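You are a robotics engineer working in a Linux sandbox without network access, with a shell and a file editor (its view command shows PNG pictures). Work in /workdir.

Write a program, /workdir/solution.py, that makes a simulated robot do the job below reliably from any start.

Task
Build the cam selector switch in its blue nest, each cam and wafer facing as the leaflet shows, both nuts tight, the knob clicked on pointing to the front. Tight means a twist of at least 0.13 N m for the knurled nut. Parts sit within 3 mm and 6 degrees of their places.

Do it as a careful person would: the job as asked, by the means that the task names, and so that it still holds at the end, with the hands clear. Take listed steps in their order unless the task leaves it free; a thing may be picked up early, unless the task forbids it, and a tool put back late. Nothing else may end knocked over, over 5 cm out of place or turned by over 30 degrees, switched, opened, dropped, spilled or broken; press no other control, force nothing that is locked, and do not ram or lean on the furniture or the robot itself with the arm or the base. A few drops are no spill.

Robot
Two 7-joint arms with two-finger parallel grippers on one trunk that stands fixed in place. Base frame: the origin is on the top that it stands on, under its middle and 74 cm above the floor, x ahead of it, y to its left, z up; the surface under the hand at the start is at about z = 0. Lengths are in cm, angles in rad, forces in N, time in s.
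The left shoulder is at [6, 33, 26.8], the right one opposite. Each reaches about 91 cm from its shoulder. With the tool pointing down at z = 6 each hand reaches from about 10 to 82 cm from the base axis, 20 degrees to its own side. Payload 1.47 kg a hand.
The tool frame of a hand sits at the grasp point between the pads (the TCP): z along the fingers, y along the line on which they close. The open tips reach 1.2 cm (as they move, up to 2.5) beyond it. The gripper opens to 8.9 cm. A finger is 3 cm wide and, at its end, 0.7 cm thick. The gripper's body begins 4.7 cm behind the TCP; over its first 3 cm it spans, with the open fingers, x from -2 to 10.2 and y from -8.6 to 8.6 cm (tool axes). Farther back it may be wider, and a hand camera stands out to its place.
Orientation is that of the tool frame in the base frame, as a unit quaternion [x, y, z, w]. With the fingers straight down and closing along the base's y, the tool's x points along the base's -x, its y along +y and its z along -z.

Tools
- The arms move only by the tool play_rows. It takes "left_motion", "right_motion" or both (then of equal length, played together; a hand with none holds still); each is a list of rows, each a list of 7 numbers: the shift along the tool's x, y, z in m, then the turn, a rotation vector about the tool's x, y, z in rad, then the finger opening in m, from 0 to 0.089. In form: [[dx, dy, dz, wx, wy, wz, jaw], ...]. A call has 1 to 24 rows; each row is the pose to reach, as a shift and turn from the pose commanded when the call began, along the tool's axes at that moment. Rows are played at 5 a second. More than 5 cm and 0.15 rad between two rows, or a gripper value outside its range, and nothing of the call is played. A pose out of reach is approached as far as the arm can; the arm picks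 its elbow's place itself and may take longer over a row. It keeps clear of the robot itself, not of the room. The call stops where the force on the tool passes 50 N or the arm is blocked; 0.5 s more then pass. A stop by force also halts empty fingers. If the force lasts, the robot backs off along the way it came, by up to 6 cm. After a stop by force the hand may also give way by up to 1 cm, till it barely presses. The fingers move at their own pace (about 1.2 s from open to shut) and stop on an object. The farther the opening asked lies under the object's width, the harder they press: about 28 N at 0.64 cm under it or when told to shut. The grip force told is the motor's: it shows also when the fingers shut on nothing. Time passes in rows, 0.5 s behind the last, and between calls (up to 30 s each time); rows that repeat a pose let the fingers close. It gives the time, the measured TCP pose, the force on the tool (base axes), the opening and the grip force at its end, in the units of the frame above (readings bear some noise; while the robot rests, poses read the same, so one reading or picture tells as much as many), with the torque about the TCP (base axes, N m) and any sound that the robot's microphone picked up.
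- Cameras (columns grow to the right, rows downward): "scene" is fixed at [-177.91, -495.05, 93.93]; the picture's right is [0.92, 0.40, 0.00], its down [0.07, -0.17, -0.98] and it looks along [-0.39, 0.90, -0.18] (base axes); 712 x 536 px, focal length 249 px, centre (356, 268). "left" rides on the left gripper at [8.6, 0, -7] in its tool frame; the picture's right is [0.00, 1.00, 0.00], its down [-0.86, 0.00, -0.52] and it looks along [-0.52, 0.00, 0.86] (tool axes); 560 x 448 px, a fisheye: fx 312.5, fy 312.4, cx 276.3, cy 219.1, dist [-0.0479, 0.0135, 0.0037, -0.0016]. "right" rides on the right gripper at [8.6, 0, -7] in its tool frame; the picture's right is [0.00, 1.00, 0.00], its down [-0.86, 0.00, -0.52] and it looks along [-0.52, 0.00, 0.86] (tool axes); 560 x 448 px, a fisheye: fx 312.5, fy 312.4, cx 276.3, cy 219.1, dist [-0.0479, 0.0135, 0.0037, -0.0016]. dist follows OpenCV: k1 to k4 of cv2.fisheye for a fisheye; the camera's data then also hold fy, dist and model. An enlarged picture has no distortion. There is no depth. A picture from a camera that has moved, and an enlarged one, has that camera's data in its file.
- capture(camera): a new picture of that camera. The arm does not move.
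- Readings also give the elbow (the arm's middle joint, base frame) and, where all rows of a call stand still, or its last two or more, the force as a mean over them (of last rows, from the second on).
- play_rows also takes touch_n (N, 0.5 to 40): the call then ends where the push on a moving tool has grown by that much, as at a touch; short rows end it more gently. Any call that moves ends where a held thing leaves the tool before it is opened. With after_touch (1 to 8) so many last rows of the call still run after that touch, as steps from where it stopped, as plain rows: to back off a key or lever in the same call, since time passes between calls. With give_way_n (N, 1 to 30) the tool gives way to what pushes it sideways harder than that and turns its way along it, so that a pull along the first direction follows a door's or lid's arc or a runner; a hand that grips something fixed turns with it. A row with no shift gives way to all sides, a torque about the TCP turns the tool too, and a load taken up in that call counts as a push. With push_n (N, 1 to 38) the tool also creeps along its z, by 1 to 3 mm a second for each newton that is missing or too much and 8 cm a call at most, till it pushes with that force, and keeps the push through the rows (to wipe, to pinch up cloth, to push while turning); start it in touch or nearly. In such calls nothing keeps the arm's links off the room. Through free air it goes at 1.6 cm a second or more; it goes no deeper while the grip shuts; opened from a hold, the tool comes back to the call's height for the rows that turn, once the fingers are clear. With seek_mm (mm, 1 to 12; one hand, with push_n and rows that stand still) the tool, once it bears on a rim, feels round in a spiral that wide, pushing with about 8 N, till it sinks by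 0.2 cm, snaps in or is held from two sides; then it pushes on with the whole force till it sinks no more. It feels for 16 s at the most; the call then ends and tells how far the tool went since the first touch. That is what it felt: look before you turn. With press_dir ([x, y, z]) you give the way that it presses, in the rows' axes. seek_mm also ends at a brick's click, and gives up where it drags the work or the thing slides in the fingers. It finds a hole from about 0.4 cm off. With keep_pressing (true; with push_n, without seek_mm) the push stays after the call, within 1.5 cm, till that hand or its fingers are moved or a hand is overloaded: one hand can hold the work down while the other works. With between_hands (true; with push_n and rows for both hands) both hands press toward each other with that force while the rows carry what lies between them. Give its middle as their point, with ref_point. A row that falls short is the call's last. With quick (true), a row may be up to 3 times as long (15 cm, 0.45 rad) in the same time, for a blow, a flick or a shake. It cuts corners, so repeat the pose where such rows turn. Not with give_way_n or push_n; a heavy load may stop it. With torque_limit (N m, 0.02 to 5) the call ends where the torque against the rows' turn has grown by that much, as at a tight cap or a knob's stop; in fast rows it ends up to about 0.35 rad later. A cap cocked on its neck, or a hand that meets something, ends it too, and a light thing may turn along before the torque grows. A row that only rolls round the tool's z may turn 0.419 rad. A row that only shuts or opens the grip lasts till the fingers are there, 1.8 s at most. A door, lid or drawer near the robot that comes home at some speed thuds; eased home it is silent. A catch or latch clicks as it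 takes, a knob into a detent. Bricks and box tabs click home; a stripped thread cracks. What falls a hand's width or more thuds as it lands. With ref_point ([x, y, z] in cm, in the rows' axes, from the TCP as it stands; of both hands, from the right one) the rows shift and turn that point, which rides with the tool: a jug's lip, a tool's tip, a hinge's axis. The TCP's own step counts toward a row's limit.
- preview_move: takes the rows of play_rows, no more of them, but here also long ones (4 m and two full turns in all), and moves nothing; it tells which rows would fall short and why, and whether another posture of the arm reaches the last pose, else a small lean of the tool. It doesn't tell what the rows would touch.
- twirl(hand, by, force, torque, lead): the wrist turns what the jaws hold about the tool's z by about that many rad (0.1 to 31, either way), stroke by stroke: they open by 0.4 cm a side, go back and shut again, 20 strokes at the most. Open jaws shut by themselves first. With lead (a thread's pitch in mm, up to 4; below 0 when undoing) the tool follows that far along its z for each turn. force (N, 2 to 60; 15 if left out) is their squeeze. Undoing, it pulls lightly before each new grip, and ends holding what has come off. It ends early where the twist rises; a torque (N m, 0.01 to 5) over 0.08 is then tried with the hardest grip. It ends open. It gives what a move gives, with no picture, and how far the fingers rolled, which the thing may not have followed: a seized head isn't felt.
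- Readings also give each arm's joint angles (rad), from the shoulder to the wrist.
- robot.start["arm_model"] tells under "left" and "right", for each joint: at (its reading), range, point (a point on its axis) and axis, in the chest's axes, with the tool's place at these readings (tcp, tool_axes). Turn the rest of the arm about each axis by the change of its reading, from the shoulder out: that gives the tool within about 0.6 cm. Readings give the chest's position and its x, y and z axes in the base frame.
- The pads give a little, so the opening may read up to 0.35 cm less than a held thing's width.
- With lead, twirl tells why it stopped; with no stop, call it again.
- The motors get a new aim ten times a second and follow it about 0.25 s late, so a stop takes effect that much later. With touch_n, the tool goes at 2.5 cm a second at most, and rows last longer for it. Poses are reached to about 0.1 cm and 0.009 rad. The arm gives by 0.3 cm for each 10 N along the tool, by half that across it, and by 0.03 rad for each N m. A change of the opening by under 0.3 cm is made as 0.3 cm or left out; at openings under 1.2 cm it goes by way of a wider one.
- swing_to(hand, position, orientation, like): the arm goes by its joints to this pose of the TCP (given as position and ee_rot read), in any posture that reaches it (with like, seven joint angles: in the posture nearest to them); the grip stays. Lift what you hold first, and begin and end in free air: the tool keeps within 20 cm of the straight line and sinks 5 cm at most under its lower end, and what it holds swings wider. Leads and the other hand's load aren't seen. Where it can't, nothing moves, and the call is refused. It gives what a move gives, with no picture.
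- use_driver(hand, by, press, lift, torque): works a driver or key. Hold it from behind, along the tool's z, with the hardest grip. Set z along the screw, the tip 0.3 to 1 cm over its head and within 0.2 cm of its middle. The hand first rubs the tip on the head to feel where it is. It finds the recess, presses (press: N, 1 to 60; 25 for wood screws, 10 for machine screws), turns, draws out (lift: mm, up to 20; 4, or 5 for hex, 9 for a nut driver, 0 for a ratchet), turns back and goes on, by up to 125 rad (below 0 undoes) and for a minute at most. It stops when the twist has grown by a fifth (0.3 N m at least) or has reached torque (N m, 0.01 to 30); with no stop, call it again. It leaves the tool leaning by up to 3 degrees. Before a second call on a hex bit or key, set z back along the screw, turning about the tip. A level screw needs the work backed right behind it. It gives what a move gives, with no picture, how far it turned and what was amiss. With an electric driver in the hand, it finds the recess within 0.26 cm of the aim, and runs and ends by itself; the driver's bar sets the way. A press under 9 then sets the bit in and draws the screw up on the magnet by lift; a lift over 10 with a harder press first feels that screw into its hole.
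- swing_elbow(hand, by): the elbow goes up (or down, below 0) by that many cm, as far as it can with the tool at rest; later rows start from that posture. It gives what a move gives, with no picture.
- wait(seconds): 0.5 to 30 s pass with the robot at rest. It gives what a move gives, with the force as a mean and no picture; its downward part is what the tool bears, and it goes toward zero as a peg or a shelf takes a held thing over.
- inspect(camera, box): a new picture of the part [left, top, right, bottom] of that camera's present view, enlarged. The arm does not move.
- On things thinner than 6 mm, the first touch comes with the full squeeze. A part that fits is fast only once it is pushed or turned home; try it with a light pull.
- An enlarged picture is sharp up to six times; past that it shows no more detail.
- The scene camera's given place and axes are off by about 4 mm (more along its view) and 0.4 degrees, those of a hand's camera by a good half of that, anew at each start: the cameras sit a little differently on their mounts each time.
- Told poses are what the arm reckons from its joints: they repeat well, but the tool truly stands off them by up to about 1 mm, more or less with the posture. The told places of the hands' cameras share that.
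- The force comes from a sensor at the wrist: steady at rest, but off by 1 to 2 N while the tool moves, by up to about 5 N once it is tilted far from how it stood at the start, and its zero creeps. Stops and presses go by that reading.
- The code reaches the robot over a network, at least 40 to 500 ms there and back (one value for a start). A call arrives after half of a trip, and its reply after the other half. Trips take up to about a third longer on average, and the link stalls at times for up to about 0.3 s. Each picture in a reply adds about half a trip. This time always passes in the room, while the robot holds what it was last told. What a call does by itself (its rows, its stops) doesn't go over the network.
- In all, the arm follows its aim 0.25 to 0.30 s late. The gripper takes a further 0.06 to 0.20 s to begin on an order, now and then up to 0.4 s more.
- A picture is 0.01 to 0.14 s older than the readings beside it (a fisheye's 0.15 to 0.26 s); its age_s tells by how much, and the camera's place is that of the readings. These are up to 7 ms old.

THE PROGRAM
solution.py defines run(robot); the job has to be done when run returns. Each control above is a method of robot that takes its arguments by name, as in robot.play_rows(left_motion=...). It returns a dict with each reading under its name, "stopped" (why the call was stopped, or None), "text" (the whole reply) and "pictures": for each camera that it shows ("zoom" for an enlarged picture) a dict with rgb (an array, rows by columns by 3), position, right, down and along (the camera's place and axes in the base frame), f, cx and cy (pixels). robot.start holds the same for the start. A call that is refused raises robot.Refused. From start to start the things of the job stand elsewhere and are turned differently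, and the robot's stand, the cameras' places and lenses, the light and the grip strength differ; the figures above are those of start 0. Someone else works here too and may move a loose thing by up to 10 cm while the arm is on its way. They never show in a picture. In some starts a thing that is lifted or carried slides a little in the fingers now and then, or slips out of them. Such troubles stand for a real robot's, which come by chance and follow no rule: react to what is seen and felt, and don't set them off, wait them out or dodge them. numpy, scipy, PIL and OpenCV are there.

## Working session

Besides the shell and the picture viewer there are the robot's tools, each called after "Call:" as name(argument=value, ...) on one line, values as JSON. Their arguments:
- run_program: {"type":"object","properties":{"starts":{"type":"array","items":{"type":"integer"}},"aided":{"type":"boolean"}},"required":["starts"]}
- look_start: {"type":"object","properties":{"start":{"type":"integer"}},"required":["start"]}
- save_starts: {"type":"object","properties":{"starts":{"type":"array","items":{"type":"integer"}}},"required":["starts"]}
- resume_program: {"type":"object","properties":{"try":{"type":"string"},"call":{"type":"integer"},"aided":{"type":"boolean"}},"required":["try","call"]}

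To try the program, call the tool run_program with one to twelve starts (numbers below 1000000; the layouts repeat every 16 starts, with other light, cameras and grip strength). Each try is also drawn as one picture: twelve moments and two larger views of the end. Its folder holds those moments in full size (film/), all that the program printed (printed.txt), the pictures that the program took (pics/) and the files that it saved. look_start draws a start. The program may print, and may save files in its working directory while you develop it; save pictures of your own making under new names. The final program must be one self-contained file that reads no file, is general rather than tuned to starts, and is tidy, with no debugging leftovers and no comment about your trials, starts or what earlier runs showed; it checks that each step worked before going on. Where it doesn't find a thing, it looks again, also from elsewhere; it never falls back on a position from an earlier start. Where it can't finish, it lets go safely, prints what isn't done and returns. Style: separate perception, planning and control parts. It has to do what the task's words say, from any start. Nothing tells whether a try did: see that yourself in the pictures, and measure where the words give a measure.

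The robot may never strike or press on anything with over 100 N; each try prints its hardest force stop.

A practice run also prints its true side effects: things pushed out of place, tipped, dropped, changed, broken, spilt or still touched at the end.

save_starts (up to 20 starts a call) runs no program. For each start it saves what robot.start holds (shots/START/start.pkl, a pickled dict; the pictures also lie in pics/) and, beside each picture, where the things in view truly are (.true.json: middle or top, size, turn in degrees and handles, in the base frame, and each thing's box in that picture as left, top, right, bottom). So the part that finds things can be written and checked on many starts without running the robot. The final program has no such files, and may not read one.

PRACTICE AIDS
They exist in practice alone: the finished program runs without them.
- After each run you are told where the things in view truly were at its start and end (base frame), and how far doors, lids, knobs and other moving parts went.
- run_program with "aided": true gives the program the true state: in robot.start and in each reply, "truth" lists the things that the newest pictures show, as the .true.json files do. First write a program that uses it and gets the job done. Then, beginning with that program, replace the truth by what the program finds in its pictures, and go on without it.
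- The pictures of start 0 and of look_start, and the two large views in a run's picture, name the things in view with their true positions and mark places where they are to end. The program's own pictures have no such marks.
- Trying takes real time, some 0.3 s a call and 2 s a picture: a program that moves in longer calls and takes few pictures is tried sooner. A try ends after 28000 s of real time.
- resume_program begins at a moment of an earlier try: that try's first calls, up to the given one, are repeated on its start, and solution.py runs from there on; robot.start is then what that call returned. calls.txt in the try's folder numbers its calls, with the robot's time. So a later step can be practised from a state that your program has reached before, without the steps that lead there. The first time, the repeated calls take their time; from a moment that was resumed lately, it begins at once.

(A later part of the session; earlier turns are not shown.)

View /tmp/a.png

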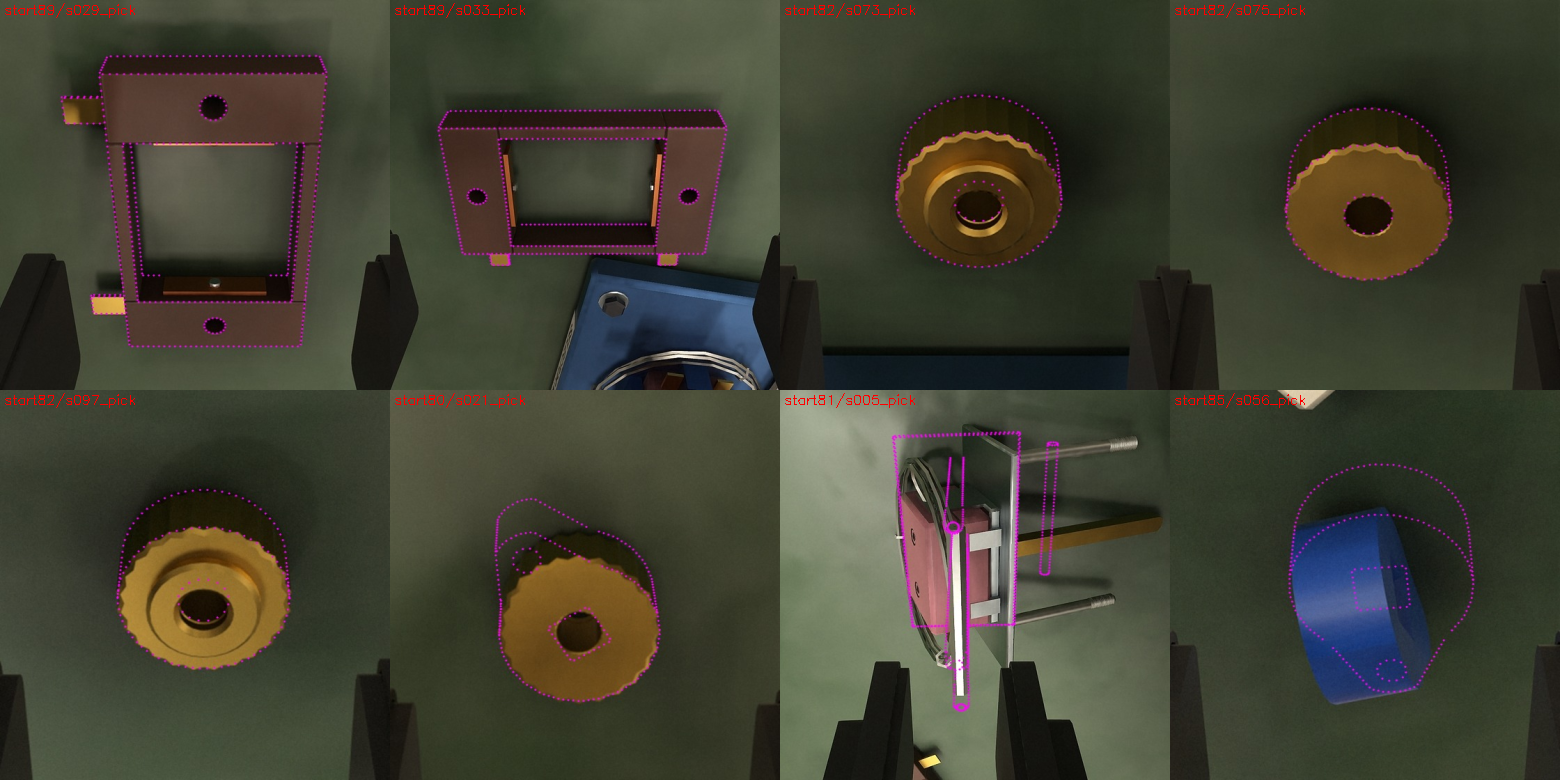

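```bash
cd /workdir; wc -l dev/src/*.py; cat dev/build.sh; cat dev/src/00_head.py dev/src/10_shapes.py
```

```text
   89 dev/src/00_head.py
  223 dev/src/10_shapes.py
  202 dev/src/20_fit.py
  221 dev/src/22_detect.py
   82 dev/src/24_scene.py
  206 dev/src/30_kin.py
  226 dev/src/32_plan.py
  194 dev/src/40_arm.py
  473 dev/src/50_job.py
 1916 total
#!/bin/bash
# usage: build.sh [extra dev files] | build.sh final
cd /workdir
if [ "$1" = final ]; then cat dev/src/*.py | grep -v DBG > solution.py
else cat dev/src/*.py dev/dbg.py "$@" > solution.py; fi
python3 -m py_compile solution.py && wc -l solution.py
"""Builds the cam selector switch in its nest with two arms and their hand cameras.

Lengths are in cm and angles in rad. A pose is a 4 x 4 matrix in the base frame.
The file has five parts: geometry, shapes, perception, planning and control.
"""
import itertools
from dataclasses import dataclass, replace

import cv2
import numpy as np
from scipy import fft, ndimage
from scipy.sparse import csgraph
from scipy.spatial import ConvexHull
from scipy.spatial.transform import Rotation

# ======================================================================================
# Geometry
# ======================================================================================


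def wrap(angle):
    return (angle + np.pi) % (2 * np.pi) - np.pi


def rot_z(angle):
    c, s, o = np.cos(angle), np.sin(angle), np.zeros(np.shape(angle))
    return np.stack([c, -s, o, s, c, o, o, o, o + 1], -1).reshape(o.shape + (3, 3))


def rot_y(angle):
    c, s, o = np.cos(angle), np.sin(angle), np.zeros(np.shape(angle))
    return np.stack([c, o, s, o, o + 1, o, -s, o, c], -1).reshape(o.shape + (3, 3))


def frame(position=(0, 0, 0), rotation=np.eye(3)):
    pose = np.eye(4)
    pose[:3, :3], pose[:3, 3] = rotation, position
    return pose


def level(x=0.0, y=0.0, z=0.0, yaw=0.0):
    return frame((x, y, z), rot_z(yaw))


def twist(six):
    """The pose given by a shift and a rotation vector."""
    return frame(six[:3], Rotation.from_rotvec(six[3:]).as_matrix())


def untwist(pose):
    return np.r_[pose[:3, 3], Rotation.from_matrix(pose[:3, :3]).as_rotvec()]


def inverse(pose):
    return frame(-pose[:3, :3].T @ pose[:3, 3], pose[:3, :3].T)


def apply(pose, points):
    return np.asarray(points, float) @ pose[:3, :3].T + pose[:3, 3]


def raised(pose, height):
    return level(z=height) @ pose


def yaw_of(pose):
    return np.arctan2(pose[1, 0] - pose[0, 1], pose[0, 0] + pose[1, 1])


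def tilt_of(pose):
    return np.arccos(np.clip(pose[2, 2], -1, 1))


def flattened(pose):
    return level(*pose[:3, 3], yaw_of(pose))


def apart(a, b):
    """Level distance between two poses."""
    return np.linalg.norm(a[:2, 3] - b[:2, 3])


def unit(vectors):
    return vectors / np.maximum(np.linalg.norm(vectors, axis=-1, keepdims=True), 1e-9)


DOWN = frame(rotation=np.diag([-1.0, 1.0, -1.0]))  # tool pointing down, its camera toward -x


# ======================================================================================
# Shapes: the parts, the furniture and the gripper as convex solids and drawn outlines
# ======================================================================================


class Solid:
    """A convex body with its edges and the faces that meet in them."""

    def __init__(self, corners):
        corners = np.asarray(corners, float)
        hull = ConvexHull(corners)
        self.corners = corners[hull.vertices]
        self.planes = np.unique(hull.equations.round(6), axis=0)
        edges = [(*corners[np.delete(hull.simplices[i], k)], hull.equations[i, :3], hull.equations[j, :3])
                 for i, others in enumerate(hull.neighbors) for k, j in enumerate(others)
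                 if i < j and hull.equations[i, :3] @ hull.equations[j, :3] < 0.9999]
        self.edges = np.array(edges)

    def distance(self, points):
        """A lower bound of the distance; below 0 inside."""
        return (points @ self.planes[:, :3].T + self.planes[:, 3]).max(-1)

    def hides(self, points, eye, margin):
        """Whether the body, grown by the margin, stands between the points and the eye."""
        outside = points @ self.planes[:, :3].T + self.planes[:, 3] - margin
        rate = (eye - points) @ self.planes[:, :3].T
        rate = np.where(np.abs(rate) < 1e-9, 1e-9, rate)
        crossing = -outside / rate
        enters = np.where(rate < 0, crossing, 0).max(1)
        leaves = np.where(rate > 0, crossing, 1).min(1)
        return np.maximum(enters, 0) < np.minimum(leaves, 1)


def rectangle(x0, x1, y0, y1):
    return np.array([(x0, y0), (x1, y0), (x1, y1), (x0, y1)], float)


def circle(radius, x=0.0, y=0.0, sides=24):
    angles = np.arange(sides) * 2 * np.pi / sides
    return np.c_[x + radius * np.cos(angles), y + radius * np.sin(angles)]


def at_height(outline, z):
    return np.c_[outline, np.full(len(outline), z)]


def loft(*sections):
    return Solid(np.vstack([at_height(outline, z) for outline, z in sections]))


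def prism(outline, z0, z1):
    return loft((outline, z0), (outline, z1))


def box(x0, x1, y0, y1, z0, z1):
    return prism(rectangle(x0, x1, y0, y1), z0, z1)


def square(half):
    return rectangle(-half, half, -half, half)


class Shape:
    """A rigid thing: solids, marks on its upper faces, and bulk whose edges are not matched."""

    def __init__(self, solids, marks=(), bulk=(), spacing=0.15):
        self.solids = list(solids) + list(bulk)
        self.corners = np.vstack([solid.corners for solid in self.solids])
        self.low, self.high = self.corners.min(0), self.corners.max(0)
        self.radius = np.linalg.norm(self.corners[:, :2], axis=1).max()
        self.middle = (self.low + self.high) / 2
        self.extent = np.linalg.norm(self.corners - self.middle, axis=1).max()
        cloud = np.vstack([self._sample(solid.edges, spacing)[:, 0] for solid in self.solids] + [self.corners])
        self.cloud = cloud[np.unique((cloud / spacing).round(), axis=0, return_index=True)[1]]
        up = np.array([0, 0, 1.0])
        samples = [self._sample([(a, b, up, up) for a, b in zip(mark, np.roll(mark, -1, 0))], spacing)
                   for mark in marks]
        for solid in solids:
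            own = self._sample(solid.edges, spacing)
            for other in self.solids:
                if other is not solid:
                    own = own[other.distance(own[:, 0]) > 0.02]
            samples.append(own)
        samples = np.concatenate(samples) if samples else np.zeros((0, 4, 3))
        self.points, self.tangents, self.faces = samples[:, 0], samples[:, 1], samples[:, 2:]
        bend = (self.faces[:, 0] * self.faces[:, 1]).sum(1)
        self.drawn = (bend < 0.75) | (bend > 0.99999)

    @staticmethod
    def _sample(edges, spacing):
        samples = []
        for a, b, first, second in edges:
            count = max(1, round(np.linalg.norm(b - a) / spacing))
            samples += [(a + (b - a) * (k + 0.5) / count, unit(b - a), first, second) for k in range(count)]
        return np.array(samples)

    def distance(self, points):
        return np.min([solid.distance(points) for solid in self.solids], axis=0)

    def hides(self, points, eye, margin):
        return np.any([solid.hides(points, eye, margin) for solid in self.solids], axis=0)

    def seen_from(self, eye):
        """Which edge samples show from a point given in the shape's own frame."""
        facing = (self.faces * unit(eye - self.points)[:, None]).sum(2) > 0
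        shown = np.flatnonzero((facing[:, 0] != facing[:, 1]) | (facing.all(1) & self.drawn))
        return shown[~self.hides(self.points[shown], eye, -0.01)]


# Each part's frame lies under its axis, on its lowest face. In the finished switch x runs
# along the line of the studs to the viewer's right, and -y is the front.
STUD_X = 3.3
LAYER = 1.1
CAM_HEIGHT = 1.07
NUT_HEIGHT = 1.08
KNOB_HEIGHT = 2.0
PLATE_THICKNESS = 0.22
NEST_TOP = 1.2
DECK_TOP = 2.84
STUD_TOP = 8.5
SHAFT_TOP = 10.2
SIDES = (-1, 1)


def nest_shape():
    bolts = [(5.5 * i, 4.0 * j) for i in SIDES for j in SIDES]
    slab = rectangle(-6.5, 6.5, -5.0, 5.0)
    top = rectangle(-6.305, 6.305, -4.805, 4.805)
    walls = [box(-2.9, 2.7, -2.2, 2.2, NEST_TOP, NEST_TOP + 1.2)]
    heads = [prism(circle(0.42, x, y, 12), NEST_TOP + 0.1, NEST_TOP + 0.48) for x, y in bolts]
    return Shape([loft((slab, 0.15), (slab, NEST_TOP - 0.2), (top, NEST_TOP))],
                 [at_height(circle(0.528, x, y), NEST_TOP + 0.05) for x, y in bolts], walls + heads, 0.3)


def base_shape():
    """The bulb lies behind it, along +y."""
    deck = loft((rectangle(-4.1, 4.1, -2.2, 2.2), DECK_TOP - 0.04), (rectangle(-4.06, 4.06, -2.16, 2.16), DECK_TOP))
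    shaft = loft((square(0.3), DECK_TOP), (square(0.3), SHAFT_TOP - 0.3), (square(0.155), SHAFT_TOP))
    studs = [prism(circle(0.23, i * STUD_X), DECK_TOP, STUD_TOP - 1.2) for i in SIDES]
    threads = [loft((circle(0.25, i * STUD_X), STUD_TOP - 1.2), (circle(0.25, i * STUD_X), STUD_TOP - 0.13),
                    (circle(0.15, i * STUD_X), STUD_TOP)) for i in SIDES]
    bulb = Solid([(i * 2.92, y, z) for i in SIDES for y, z in circle(0.2, 3.7, 0.46, 12)])
    return Shape([deck, shaft, *studs, *threads, bulb], bulk=[box(-2.2, 2.2, -1.7, 1.7, 0, DECK_TOP - 0.1)])


def cam_shape():
    """The lobe points along x."""
    half = np.array([(0.5, 0.96), (1.75, 0.305), (1.826, 0.12)])
    return Shape([prism(circle(1.155), 0, CAM_HEIGHT), prism(np.r_[half, half * (1, -1)], 0, CAM_HEIGHT)],
                 [at_height(square(0.335), CAM_HEIGHT), at_height(circle(0.2, 1.42, sides=12), CAM_HEIGHT + 0.01)],
                 spacing=0.08)


def wafer_shape():
    """The tabs point along -y."""
    ends = [box(i * 2.42, i * 4.1, -2.43, 2.43, 0, LAYER) for i in SIDES]
    bars = [box(-2.42, 2.42, j * 2.075, j * 2.43, 0, LAYER) for j in SIDES]
    tabs = [box(i * 2.68, i * 3.33, -3.46, -2.43, 0.53, 0.6) for i in SIDES]
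    springs = [box(i * 2.15, i * 2.42, -1.45, 1.45, 0.2, 0.95) for i in SIDES]
    return Shape(ends + bars + tabs, [at_height(circle(0.3, i * STUD_X, sides=16), LAYER) for i in SIDES], springs)


def plate_shape():
    sheet = box(-4.1, 4.1, -2.43, 2.43, 0, PLATE_THICKNESS)
    lips = [box(-2.0, 2.0, j * 2.29, j * 2.435, PLATE_THICKNESS, 0.83) for j in SIDES]
    holes = [at_height(circle(0.31, i * STUD_X, sides=16), PLATE_THICKNESS) for i in SIDES]
    return Shape([sheet, prism(circle(0.675), PLATE_THICKNESS, 1.42), *lips], holes + [at_height(circle(0.475), 1.42)])


def nut_shape():
    return Shape([prism(circle(0.97), 0.27, NUT_HEIGHT)], [at_height(circle(0.29, sides=16), NUT_HEIGHT)],
                 [prism(circle(0.5, sides=12), 0, 0.24)], 0.08)


def knob_shape():
    """It has twenty flutes; the pointer lies along -y."""
    flutes = [loft((circle(1.79, sides=20)[k::2], 0), (circle(1.78, sides=20)[k::2], KNOB_HEIGHT)) for k in (0, 1)]
    return Shape([*flutes, box(-0.128, 0.128, -1.865, -0.21, 0.2, 2.06)], spacing=0.1)


def stand_shape():
    """The small H-shaped stand that is bolted down beside the nest."""
    return Shape([box(i * 2.0, i * 2.81, -1.79, 1.79, 0, 0.97) for i in SIDES] + [box(-2, 2, -0.75, 0.75, 0, 0.2)],
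                 bulk=[box(-1.4, 1.4, -0.4, 0.4, 0.2, 0.65)])


def leaflet_shape():
    """An easel; its frame lies in the middle of its front edge."""
    easel = Solid([(i * 21.0, y, z) for i in SIDES for y, z in ((0, 0), (15.3, 26.5), (19.3, 0))])
    return Shape([], bulk=[easel], spacing=0.5)


SHAPES = {"nest": nest_shape(), "base": base_shape(), "cam": cam_shape(), "wafer": wafer_shape(),
          "plate": plate_shape(), "nut": nut_shape(), "knob": knob_shape(), "stand": stand_shape(),
          "leaflet": leaflet_shape(),
          "pillar": Shape([], bulk=[prism(circle(6.3), 0, 1.2), prism(circle(4.6, sides=12), 0, 30)], spacing=0.5),
          "pole": Shape([], bulk=[prism(circle(4.8), 0, 8), prism(circle(2.5, -2, sides=8), 8, 30)], spacing=0.5)}

CAMERA_MOUNT = frame((8.575, 0, -7), rot_y(-0.5435) @ rot_z(np.pi / 2))
PALM = (-2.2, 2.2, -5.2, 5.2, -12, -4.7)
CAMERA_BOX = (2.0, 10.3, -4.0, 4.0, -12, -4.7)
WRIST_BOX = (-5.0, 5.0, -7.0, 7.0, -20, -8.0)
WIDEST = 8.9


def tip_reach(opening):
    """How far the finger tips stand beyond the TCP; they move on a 5.5 cm link."""
    return np.sqrt(5.5 ** 2 - (opening / 2 - 0.9) ** 2) - 3.0


def finger_boxes(opening):
    """The fingers and their links in the tool frame, each as x0, x1, y0, y1, z0, z1."""
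    y, z = opening / 2, tip_reach(opening)
    half = [(1.5, y, y + 0.7, z - 4.3, z), (1.0, y, y + 1.35, z - 4.3, z - 1.05),
            (1.33, y, y + 1.7, z - 5.2, z - 3.9), (1.33, y + 0.5, max(y + 4.3, 6.6), z - 8.0, z - 5.2)]
    return [(-x, x, j * y0, j * y1, z0, z1) for x, y0, y1, z0, z1 in half for j in SIDES]


def gripper_shape(opening):
    """What of the gripper its camera can see."""
    return Shape([], bulk=[box(*b) for b in finger_boxes(opening) + [PALM]], spacing=9.0)
```

```bash
cd /workdir; cat dev/src/20_fit.py dev/src/22_detect.py
```

```text
# ======================================================================================
# Perception
# ======================================================================================


class Picture:
    """A hand camera's picture with its lens, its pose and the tool that carried it."""

    def __init__(self, data, tool, opening, correction):
        self.data, self.opening = data, opening
        self.rgb = data["rgb"].astype(np.float32)
        axes = Rotation.from_matrix(np.c_[data["right"], data["down"], data["along"]]).as_matrix()
        self.tool = frame(tool[:3, 3], axes @ CAMERA_MOUNT[:3, :3].T)
        self.told = self.tool @ CAMERA_MOUNT
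        self.pose = self.told @ correction
        self.gripper = (gripper_shape(opening), self.tool)

    def pixels(self, local):
        """Where points given in the camera's frame show."""
        return lens_pixels(self.data, local)

    def project(self, points):
        return self.pixels(apply(inverse(self.pose), points))

    def holds(self, pixels, border=2):
        rows, columns = self.rgb.shape[:2]
        return ((pixels >= border) & (pixels <= np.array([columns, rows]) - 1 - border)).all(-1)

    def sample(self, pixels):
        pixels = np.asarray(pixels, np.float32)
        grid = pixels.reshape(-1, pixels.shape[-2], 2)
        colours = cv2.remap(self.rgb, grid, None, cv2.INTER_LINEAR, borderMode=cv2.BORDER_REPLICATE)
        return colours.reshape(pixels.shape[:-1] + (3,))

    def shows(self, points, others=()):
        """Which points lie in the picture, hidden neither by the gripper nor by the other things."""
        local = apply(inverse(self.pose), points)
        shown = self.holds(self.pixels(local)) & (local[:, 2] > 1)
        for (shape, pose), margin in [(self.gripper, 0.08)] + [(other, 0.03) for other in others]:
            back = inverse(pose)
            shown[shown] = ~shape.hides(apply(back, points[shown]), apply(back, self.pose[:3, 3]), margin)
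        return shown


def lens_pixels(lens, local):
    across, depth = local[..., :2], local[..., 2:]
    if lens.get("model") == "fisheye":
        radius = np.maximum(np.linalg.norm(across, axis=-1, keepdims=True), 1e-9)
        angle = np.arctan2(radius, depth)
        flat = across / radius * angle * np.polyval([*lens["dist"][::-1], 1.0], angle ** 2)
    else:
        flat = across / np.maximum(depth, 1e-3)
    return flat * (lens["f"], lens.get("fy", lens["f"])) + (lens["cx"], lens["cy"]) - PIXEL_CENTRE


PIXEL_CENTRE = 0.5


def edge_samples(picture, shape, pose, others):
    """The shape's edge samples that show in the picture, with their pixels and unit normals there."""
    shown = shape.seen_from(apply(inverse(pose), picture.pose[:3, 3]))
    shown = shown[picture.shows(apply(pose, shape.points[shown]), others)]
    points = shape.points[shown]
    pixels = picture.project(apply(pose, points))
    along = unit(picture.project(apply(pose, points + 0.02 * shape.tangents[shown])) - pixels)
    return points, pixels, along @ np.array([[0.0, 1.0], [-1.0, 0.0]])


def find_edges(picture, pixels, normals, reach):
    """For each sample, the offsets along its normal to the four clearest edges, and their weights."""
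    steps = np.arange(-int(reach) - 6, int(reach) + 7)
    line = pixels[:, None] + steps[:, None] * normals[:, None]
    along = normals[:, None, ::-1] * (1, -1)
    profile = np.mean([picture.sample(line + k * along) for k in (-2, -1, 0, 1, 2)], axis=0)
    slope = np.linalg.norm(ndimage.gaussian_filter1d(profile, 1.2, axis=1, order=1), axis=2)
    slope /= (ndimage.uniform_filter1d(profile.mean(2), 9, axis=1) + 40) / 140
    peaks = slope * ((slope == ndimage.maximum_filter1d(slope, 3, axis=1)) & (np.abs(steps) <= reach))
    best = np.clip(np.argsort(-peaks, axis=1)[:, :4], 1, len(steps) - 2)
    before, peak, after = (np.take_along_axis(slope, best + k, 1) for k in (-1, 0, 1))
    fraction = 0.5 * (after - before) / np.maximum(2 * peak - before - after, 1e-6)
    weights = np.clip((np.take_along_axis(peaks, best, 1) - 1.8) / 10, 0, 1) ** 0.7
    return steps[best] + np.clip(fraction, -0.5, 0.5), weights


class EdgeProblem:
    """How the shapes' edges move in the pictures with the parameters, and the edges that lie near them."""

    def __init__(self, views, place, values, spread, reach):
        self.free = np.flatnonzero(spread > 0)
        self.values, self.prior = values[self.free], np.diag(spread[self.free] ** -2.0)
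        parts = [(np.zeros((0, len(self.free))), np.zeros((0, 4)), np.zeros((0, 4)), np.zeros(0))]
        for i, (picture, shape, others) in enumerate(views):
            picture.pose, pose = place(values, i)
            points, pixels, normals = edge_samples(picture, shape, pose, others)
            if len(points) < 8:
                continue
            nudged = [place(values + 1e-4 * np.eye(len(values))[k], i) for k in self.free]
            moved = np.array([picture.pixels(apply(inverse(camera) @ thing, points)) for camera, thing in nudged])
            scale = picture.data["f"] / np.linalg.norm(apply(pose, points.mean(0)) - picture.pose[:3, 3])
            parts.append((((moved - pixels) * normals).sum(2).T / 1e-4,
                          *find_edges(picture, pixels, normals, max(5.0, reach * scale)), np.full(len(points), scale)))
        self.slopes, self.offsets, self.weights, self.scales = map(np.concatenate, zip(*parts))

    def pulls(self, steps, blur):
        """How strongly each edge draws its sample, after each of these steps of the parameters."""
        width = np.maximum(1.2, blur * self.scales)
        misfit = (self.offsets - (steps @ self.slopes.T)[..., None]) / width[:, None]
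        return self.weights / (1 + misfit ** 2 / 4) ** 3, width

    def descend(self, steps, blurs):
        """Improves each step while the edges' pull narrows; returns the best one and its information."""
        for blur in blurs:
            pulls, width = self.pulls(steps, blur)
            pulls /= (pulls.sum(2, keepdims=True) + 0.15) * (2 * width[:, None]) ** 2
            information = (pulls.sum(2)[:, None] * self.slopes.T) @ self.slopes + self.prior
            drive = (pulls * self.offsets).sum(2) @ self.slopes - self.prior @ self.values
            steps = np.linalg.solve(information, drive[..., None])[..., 0]
        ends = self.values + steps
        merit = np.log(self.pulls(steps, blurs[-1])[0].max(2) + 0.15).sum(1) / 2 - ((ends @ self.prior) * ends).sum(1)
        return steps[merit.argmax()], information[merit.argmax()]

    def scatter(self, distance, count):
        """No step, and random ones that move the edges by about that many cm."""
        moves = self.slopes / self.scales[:, None]
        covariance = np.linalg.inv(moves.T @ moves * len(self.free) / len(moves) / distance ** 2 + self.prior)
        steps = np.random.default_rng(0).normal(size=(count, len(self.free))) @ np.linalg.cholesky(covariance).T
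        return np.vstack([np.zeros(len(self.free)), steps, -steps])

    def share(self, step):
        near = np.abs(self.offsets - (self.slopes @ step)[:, None]) < np.maximum(2.0, 0.04 * self.scales)[:, None]
        return np.mean((near & (self.weights > 0)).any(1))


def fit_edges(views, place, spread, reach):
    """Fits parameters so that shapes lie on the edges in pictures.

    views lists (picture, shape, other things); place(parameters, i) gives the poses of view i's
    camera and shape; spread says how far each parameter is expected from 0, and reach how far (cm)
    edges may lie from the first guess. Returns the parameters, their deviations and the share of
    the edges that was found.
    """
    spread = np.asarray(spread, float)
    values, deviations = np.zeros(len(spread)), np.zeros(len(spread))
    near = min(reach, 0.4)
    for span, blur, starts in ((reach, reach / 4, 12), (near, 0.05, 20), (near, 0.035, 20), (0.08, 0.025, 0)):
        problem = EdgeProblem(views, place, values, spread, span)
        if len(problem.slopes) < 20:
            return values, spread, 0.0
        blurs = np.geomspace(blur, max(0.015, blur / 5), 10)
        step, information = problem.descend(problem.scatter(span / 2.5, starts), blurs)
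        values[problem.free] += step
    for i, view in enumerate(views):
        view[0].pose = place(values, i)[0]
    deviations[problem.free] = np.sqrt(np.diag(np.linalg.inv(information)))
    return values, deviations, problem.share(step)


@dataclass
class Fit:
    pose: np.ndarray
    share: float
    deviations: np.ndarray


def fit_pose(pictures, shape, guess, spread, reach, others=(), pivot=(0, 0, 0)):
    """The pose near the guess at which the shape matches the pictures.

    spread holds three shifts along the base's axes and three turns about the shape's pivot.
    """
    centre = frame(apply(guess, pivot))

    def pose_of(six):
        return centre @ twist(six) @ inverse(centre) @ guess

    values, deviations, share = fit_edges([(picture, shape, others) for picture in pictures],
                                          lambda six, i: (pictures[i].pose, pose_of(six)), spread, reach)
    return Fit(pose_of(values), share, deviations)


def fit_group(picture, group, others, spread, reach, pivot):
    """Like fit_pose, for shapes and poses that move as one; the pose is that of the first."""
    def change(six):
        return frame(pivot) @ twist(six) @ frame(-pivot)

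    views = [(picture, shape, others + group[:i] + group[i + 1:]) for i, (shape, _) in enumerate(group)]
    values, deviations, share = fit_edges(views, lambda six, i: (picture.pose, change(six) @ group[i][1]), spread, reach)
    return Fit(change(values) @ group[0][1], share, deviations)


def fit_camera(high, low, nest, others=()):
    """From views of the nest with the tool rolled, at two heights: the camera's correction, and the nest."""
    pictures = high + low

    def place(values, i):
        drift = level(*values[12:]) if i < len(high) else level()
        return pictures[i].told @ twist(values[:6]), drift @ nest @ twist(values[6:12])

    spread = [0.35] * 3 + [0.008] * 3 + [1.0, 1.0, 0, 0.008, 0.008, 0.1] + [0.1] * 3
    values, deviations, share = fit_edges([(p, SHAPES["nest"], others) for p in pictures], place, spread, 0.8)
    return twist(values[:6]), Fit(flattened(place(values, len(high))[1]), share, deviations)


class Map:
    """Pictures laid over one another on a level plane; edges at that height reinforce each other."""

    def __init__(self, pictures, height, area, others=(), scale=8.0):
        self.origin, self.scale = np.array([area[0], area[2]], float), scale
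        rows, columns = (int(np.ceil((area[k + 1] - area[k]) * scale / 4)) for k in (0, 2))
        coarse = (np.moveaxis(np.mgrid[:rows, :columns], 0, -1) * 4 + 1.5) / scale + self.origin
        points = at_height(coarse.reshape(-1, 2), height)
        size = (columns * 4, rows * 4)
        edges, colours = np.zeros(size[::-1], np.complex64), np.zeros(size[::-1] + (3,), np.float32)
        total = np.full(size[::-1], 1e-6, np.float32)
        for picture in pictures:
            rays = picture.pose[:3, 3] - points
            detail = picture.data["f"] * rays[:, 2] / (rays ** 2).sum(1)
            weight = (np.minimum(detail / 10, 1) ** 3 * picture.shows(points, others)).reshape(rows, columns)
            weight = cv2.resize(cv2.erode(weight.astype(np.float32), np.ones((3, 3))), size)
            if weight.max() < 0.02:
                continue
            flat = picture.sample(cv2.resize(picture.project(points).reshape(rows, columns, 2), size))
            edges += weight * self._directions(flat)
            colours += weight[..., None] * flat
            total += weight
        self.edges, self.colours, self.seen = edges / (total + 0.02), colours / total[..., None], total > 0.02

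    @staticmethod
    def _directions(flat):
        """Edge normals as complex numbers of twice their angle, of length 1 at clear edges."""
        smooth = cv2.GaussianBlur(np.log(flat + 25), (0, 0), 1.0)
        dx, dy = (cv2.Sobel(smooth, cv2.CV_32F, *order, scale=1 / 8) for order in ((0, 1), (1, 0)))
        xx, yy, xy = (dx * dx).sum(2), (dy * dy).sum(2), (dx * dy).sum(2)
        return (xx - yy + 2j * xy) / (xx + yy + 0.045 ** 2)

    def tint(self, pose, spots):
        """Redness, blueness and brightness at spots on a thing, less those of the bench round it."""
        def median(outline):
            cells = np.rint((apply(pose, at_height(outline, 0))[:, :2] - self.origin) * self.scale).astype(int)
            cells = tuple(np.clip(cells, 0, np.array(self.seen.shape) - 1).T)
            colours = self.colours[cells][self.seen[cells]] if self.seen[cells].any() else np.zeros((1, 3))
            return np.median(np.log(colours + 12) @ np.array([[1, -1, 0], [0, -1, 1], [1 / 3] * 3]).T, axis=0)

        reach = np.linalg.norm(spots, axis=1).max()
        return median(spots) - median(np.r_[circle(reach + 1.5), circle(reach + 2.5), circle(reach + 3.5)])

    def match(self, points, tangents, weights, yaws, spacing):
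        """Where an outline shows: its score and level pose at each peak; the best come first."""
        pad = int(np.linalg.norm(points, axis=1).max() * self.scale) + 2
        rows, columns = self.edges.shape
        size = [cv2.getOptimalDFTSize(n + pad) for n in (rows, columns)]
        spectrum = fft.fft2(self.edges, size)
        best, best_yaw = np.full((rows, columns), -np.inf, np.float32), np.zeros((rows, columns), np.float32)
        for yaw in yaws:
            cells = np.rint(points @ rot_z(yaw)[:2, :2].T * self.scale).astype(int)
            kernel = np.zeros(size, np.complex64)
            np.add.at(kernel, tuple(cells.T), -weights * (tangents * np.exp(1j * yaw)) ** 2)
            score = fft.ifft2(spectrum * fft.fft2(kernel).conj()).real[:rows, :columns]
            best_yaw[score > best] = yaw
            best = np.maximum(best, score)
        tops = np.argwhere((best == ndimage.maximum_filter(best, int(2 * spacing * self.scale) + 1)) & (best > 0.1))
        peaks = [(best[tuple(c)], level(*(self.origin + c / self.scale), 0, best_yaw[tuple(c)])) for c in tops]
        return sorted(peaks, key=lambda peak: -peak[0])


@dataclass
class Look:
    """How a kind of thing is told from above."""
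    top: float                 # the height of its upper outline
    period: float              # the turn after which that outline repeats; 0 if it is round
    spots: np.ndarray          # places on it that have its colour
    turns: int = 1             # how many yaws the outline leaves open


ENDS = np.array([(i * x, y) for i in SIDES for x in (2.75, 3.75) for y in (-1.6, -0.8, 0.8, 1.6)])
LOOKS = {"nest": Look(NEST_TOP, np.pi, circle(3.8)), "stand": Look(0.97, np.pi, ENDS[[1, 2, 9, 10]] * (0.87, 1)),
         "base": Look(DECK_TOP, np.pi, ENDS, 2), "wafer": Look(LAYER, np.pi, ENDS, 2),
         "plate": Look(PLATE_THICKNESS, np.pi, ENDS), "cam": Look(CAM_HEIGHT, 2 * np.pi, circle(0.8)),
         "knob": Look(KNOB_HEIGHT, 0, circle(1.2), 40), "nut": Look(NUT_HEIGHT, 0, circle(0.65))}

# By name: the kind, how many there are, and the tint against the bench with its usual scatter.
METAL = ((0.11, 0.2, 0.55), (0.15, 0.2, 0.35))
CATALOGUE = {"nest": ("nest", 1, ((-0.3, 0.6, 0.4), (0.25, 0.3, 0.4))),
             "wafer": ("wafer", 4, ((0.34, 0.07, -0.1), (0.15, 0.2, 0.3))),
             "base": ("base", 1, METAL), "plate": ("plate", 1, METAL), "stand": ("stand", 1, METAL),
             "red cam": ("cam", 1, ((1.15, 0.08, 0.1), (0.4, 0.3, 0.4))),
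             "yellow cam": ("cam", 1, ((0.18, -0.7, 0.45), (0.18, 0.4, 0.35))),
             "blue cam": ("cam", 1, ((-0.32, 0.8, 0.25), (0.25, 0.35, 0.4))),
             "green cam": ("cam", 1, ((-0.62, -0.34, 0.16), (0.25, 0.25, 0.4))),
             "knob": ("knob", 1, ((0.15, 0.19, -0.29), (0.18, 0.2, 0.35))),
             "nut": ("nut", 2, ((0.18, -0.25, 0.45), (0.18, 0.3, 0.3)))}
TALL = ("leaflet", "pillar", "pole")
BENCH = (0, 62, -76, 76)


@dataclass(eq=False)
class Thing:
    name: str
    kind: str
    pose: np.ndarray

    @property
    def shape(self):
        return SHAPES[self.kind]


def name_by_tint(kind, tint):
    """The name of that kind which suits the tint best, and its squared misfit."""
    misfits = {name: (((tint - usual) / scatter) ** 2).sum()
               for name, (own_kind, _, (usual, scatter)) in CATALOGUE.items() if own_kind == kind}
    return min(misfits.items(), key=lambda item: item[1])


def bodies(things, near=None, reach=np.inf):
    """Shapes and poses of the things, or of those within reach of a pose."""
    return [(thing.shape, thing.pose) for thing in things
            if near is None or apart(thing.pose, near) < reach + thing.shape.radius]


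def clearest(pictures, shape, pose, others, count=3):
    """The pictures that show the shape best."""
    points = apply(pose, shape.points[::max(1, len(shape.points) // 30)])
    worth = [p.shows(points, others).mean() ** 2 * p.data["f"] / np.linalg.norm(p.pose[:3, 3] - pose[:3, 3])
             for p in pictures]
    return [pictures[i] for i in np.argsort(worth)[::-1][:count] if worth[i] > 0.4 * max(worth)]


def edge_support(pictures, shape, pose, others):
    """How many of the shape's edge samples lie on edges in the pictures, less a third of them all."""
    support = 0.0
    for picture in pictures:
        _, pixels, normals = edge_samples(picture, shape, pose, others)
        if len(pixels):
            width = max(1.5, 0.08 * picture.data["f"] / np.linalg.norm(picture.pose[:3, 3] - pose[:3, 3]))
            offsets, weights = find_edges(picture, pixels, normals, 2 * width)
            support += ((weights * np.exp(-(offsets / width) ** 2)).max(1) - 1 / 3).sum()
    return support


def best_turn(pictures, shape, pose, count, others=()):
    """Of so many yaws round the circle, the pose with the one that the pictures bear out best."""
    poses = [pose @ level(yaw=2 * np.pi * k / count) for k in range(count)]
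    return max(poses, key=lambda turned: edge_support(pictures, shape, turned, others)) if count > 1 else pose


def overlap(thing, other):
    """Whether one of the things reaches over the middle of the other."""
    def covers(a, b):
        middle = apply(inverse(a.pose), b.pose[:3, 3])[:2]
        return (middle > a.shape.low[:2] - 0.3).all() and (middle < a.shape.high[:2] + 0.3).all()

    return covers(thing, other) or covers(other, thing)


def same_place(thing, other):
    return thing.name == other.name and np.linalg.norm((thing.pose - other.pose)[:3, 2:]) < 0.5


def find_leaflet(pictures):
    """The leaflet's easel, by its straight front edge and the ends of that."""
    along = np.arange(-26, 26.01, 0.125)
    weights = np.where(np.abs(along) <= 21, 1.0, -1.0) / (42 * 8)
    chart = Map(pictures, 0.1, (30, 66, -60, 60))
    peaks = chart.match(np.c_[along, 0 * along], np.ones(len(along)), weights, np.arange(-2.1, -1.04, 0.008), 3)
    spots = np.array([(x, y) for x in np.linspace(-19, 19, 20) for y in (0.5, 1.0)])
    for score, pose in peaks:
        if score > 0.3 and (chart.tint(pose, spots) - chart.tint(pose, -spots))[2] > 0.25:
            return Thing("leaflet", "leaflet", pose)
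    return None


class Finder:
    """Finds things on the bench by their outlines and colours, and confirms them by their edges."""

    def __init__(self, pictures, area, known):
        self.pictures, self.area, self.known = pictures, area, list(known)
        self.screens = bodies(thing for thing in known if thing.kind in TALL)
        self.maps, self.peaks = {}, {}

    def _map(self, height):
        key = round(height * 2)
        if key not in self.maps:
            self.maps[key] = Map(self.pictures, height, self.area, self.screens)
        return self.maps[key]

    def _candidates(self, name):
        """Places with the outline and the colour of that thing, with their scores; the best come first."""
        kind = CATALOGUE[name][0]
        shape, look = SHAPES[kind], LOOKS[kind]
        chart = self._map(look.top)
        if kind not in self.peaks:
            top = shape.drawn & (np.abs(shape.points[:, 2] - look.top) < 0.03) & (np.abs(shape.tangents[:, 2]) < 0.01)
            yaws = np.arange(0, look.period, min(0.3 / shape.radius, 0.17)) if look.period else [0.0]
            peaks = chart.match(shape.points[top, :2], shape.tangents[top, :2] @ (1, 1j), 1 / top.sum(),
                                yaws, 0.5 * shape.radius)[:40]
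            self.peaks[kind] = [(score, pose, *name_by_tint(kind, chart.tint(pose, look.spots))) for score, pose in peaks]
        rated = [(score - 0.04 * misfit, pose) for score, pose, named, misfit in self.peaks[kind] if named == name]
        return sorted(rated, key=lambda candidate: -candidate[0])

    def _confirm(self, thing):
        others = bodies(self.known, thing.pose, 25)
        pictures = clearest(self.pictures, thing.shape, thing.pose, others)
        if not pictures:
            return 0.0
        fit = fit_lying(pictures, thing, others)
        thing.pose = fit.pose
        return fit.share

    def find(self, name, count, ruled_out=()):
        """Up to so many things of that name which are none of the known ones."""
        found = []
        for score, pose in self._candidates(name):
            if len(found) >= count or score < 0.15:
                break
            thing = Thing(name, CATALOGUE[name][0], pose)
            if not any(overlap(thing, other) for other in self.known):
                share = self._confirm(thing)
                log('   candidate', name, '%.2f %.2f' % (score, share), show(thing.pose))  # DBG
                if share > 0.6 and not any(same_place(thing, other) for other in ruled_out):
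                    found.append(thing)
                    self.known.append(thing)
        return found
```

```bash
cd /workdir; cat dev/src/24_scene.py
```

```text
def fit_lying(pictures, thing, others):
    """A close fit of a loose thing: flat on the bench or, if that matches less well, resting on something."""
    look = LOOKS[thing.kind]
    turn = 0.15 * bool(look.period or look.turns > 1)
    flat = level(*thing.pose[:2, 3], 0, yaw_of(thing.pose))
    fit = fit_pose(pictures, thing.shape, flat, (0.5, 0.5, 0.03, 0, 0, turn), 0.7, others)
    if fit.share < 0.9:
        propped = max((fit_pose(pictures, thing.shape, guess, (0.5, 0.5, 0.4, 0.1, 0.1, turn), 0.7, others)
                       for guess in (thing.pose, raised(flat, NEST_TOP))), key=lambda fit: fit.share)
        if propped.share > fit.share + 0.08:
            fit = propped
    turned = best_turn(pictures, thing.shape, fit.pose, look.turns, others)
    if abs(wrap(yaw_of(turned) - yaw_of(fit.pose))) > 0.1:
        fit = fit_pose(pictures, thing.shape, turned, (0.1, 0.1, 0.06, 0, 0, turn), 0.3, others)
    return fit


def fit_held(picture, thing, hold, others):
    """A fit of the thing in the fingers; hold is the tool's pose in its frame as last known."""
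    pivot = apply(hold, (0, 0, tip_reach(picture.opening) - 0.4))
    turn = 0.08 * (thing.kind != "nut")
    guess = picture.tool @ inverse(hold)
    fit = fit_pose([picture], thing.shape, guess, (0.15, 0.15, 0.1, 0.02, 0.02, turn), 0.4, others, pivot)
    if fit.share < 0.85:
        slid = fit_pose([picture], thing.shape, guess, (0.5, 0.5, 0.4, 0.15, 0.15, 2 * turn), 1.0, others, pivot)
        if slid.share > fit.share + 0.08:
            return slid
    return fit


class Scene:
    """What stands where: the fixed things, the loose parts, and the parts that are built in."""

    def __init__(self, shoulders):
        self.fixed = [Thing("pillar", "pillar", level(*place[:2])) for place in shoulders]
        self.fixed.append(Thing("pole", "pole", level()))
        self.loose, self.built, self.ruled_out = [], [], []

    @property
    def things(self):
        return self.fixed + self.loose + self.built

    def named(self, name):
        return [thing for thing in self.things if thing.name == name]

    def besides(self, *things):
        return [thing for thing in self.things if thing not in things]

    def find_furniture(self, pictures):
        """Adds the leaflet and the nest, whose front is the long side that faces the robot."""
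        if not self.named("leaflet"):
            self.fixed += filter(None, [find_leaflet(pictures)])
        if not self.named("nest"):
            for nest in Finder(pictures, BENCH, self.things).find("nest", 1):
                facing = np.cos(yaw_of(nest.pose) + np.pi / 2) > 0
                nest.pose = level(*nest.pose[:2, 3], 0, yaw_of(nest.pose) + np.pi * (not facing))
                self.fixed.append(nest)
        return bool(self.named("leaflet") and self.named("nest"))

    def find_parts(self, pictures, area=BENCH):
        """Finds the loose parts in the area anew, as far as the pictures show it."""
        def in_view(thing):
            x, y = thing.pose[:2, 3]
            reach, others = thing.shape.radius, bodies(self.fixed + self.built)
            inside = area[0] + reach < x < area[1] - reach and area[2] + reach < y < area[3] - reach
            corners = apply(thing.pose, thing.shape.corners)
            return inside and any(picture.shows(corners, others).mean() > 0.9 for picture in pictures)

        self.loose = [thing for thing in self.loose if not in_view(thing)]
        finder = Finder(pictures, area, self.things)
        for name, (_, count, _) in CATALOGUE.items():
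            if len(self.named(name)) < count:
                found = finder.find(name, count - len(self.named(name)), self.ruled_out)
                (self.fixed if name == "stand" else self.loose).extend(found)

    def move_anchor(self, anchor, pose):
        """Takes a new measurement of the empty nest, or of the base for all that is built on it."""
        change = pose @ inverse(anchor.pose)
        for thing in self.built or [anchor]:
            thing.pose = change @ thing.pose
```

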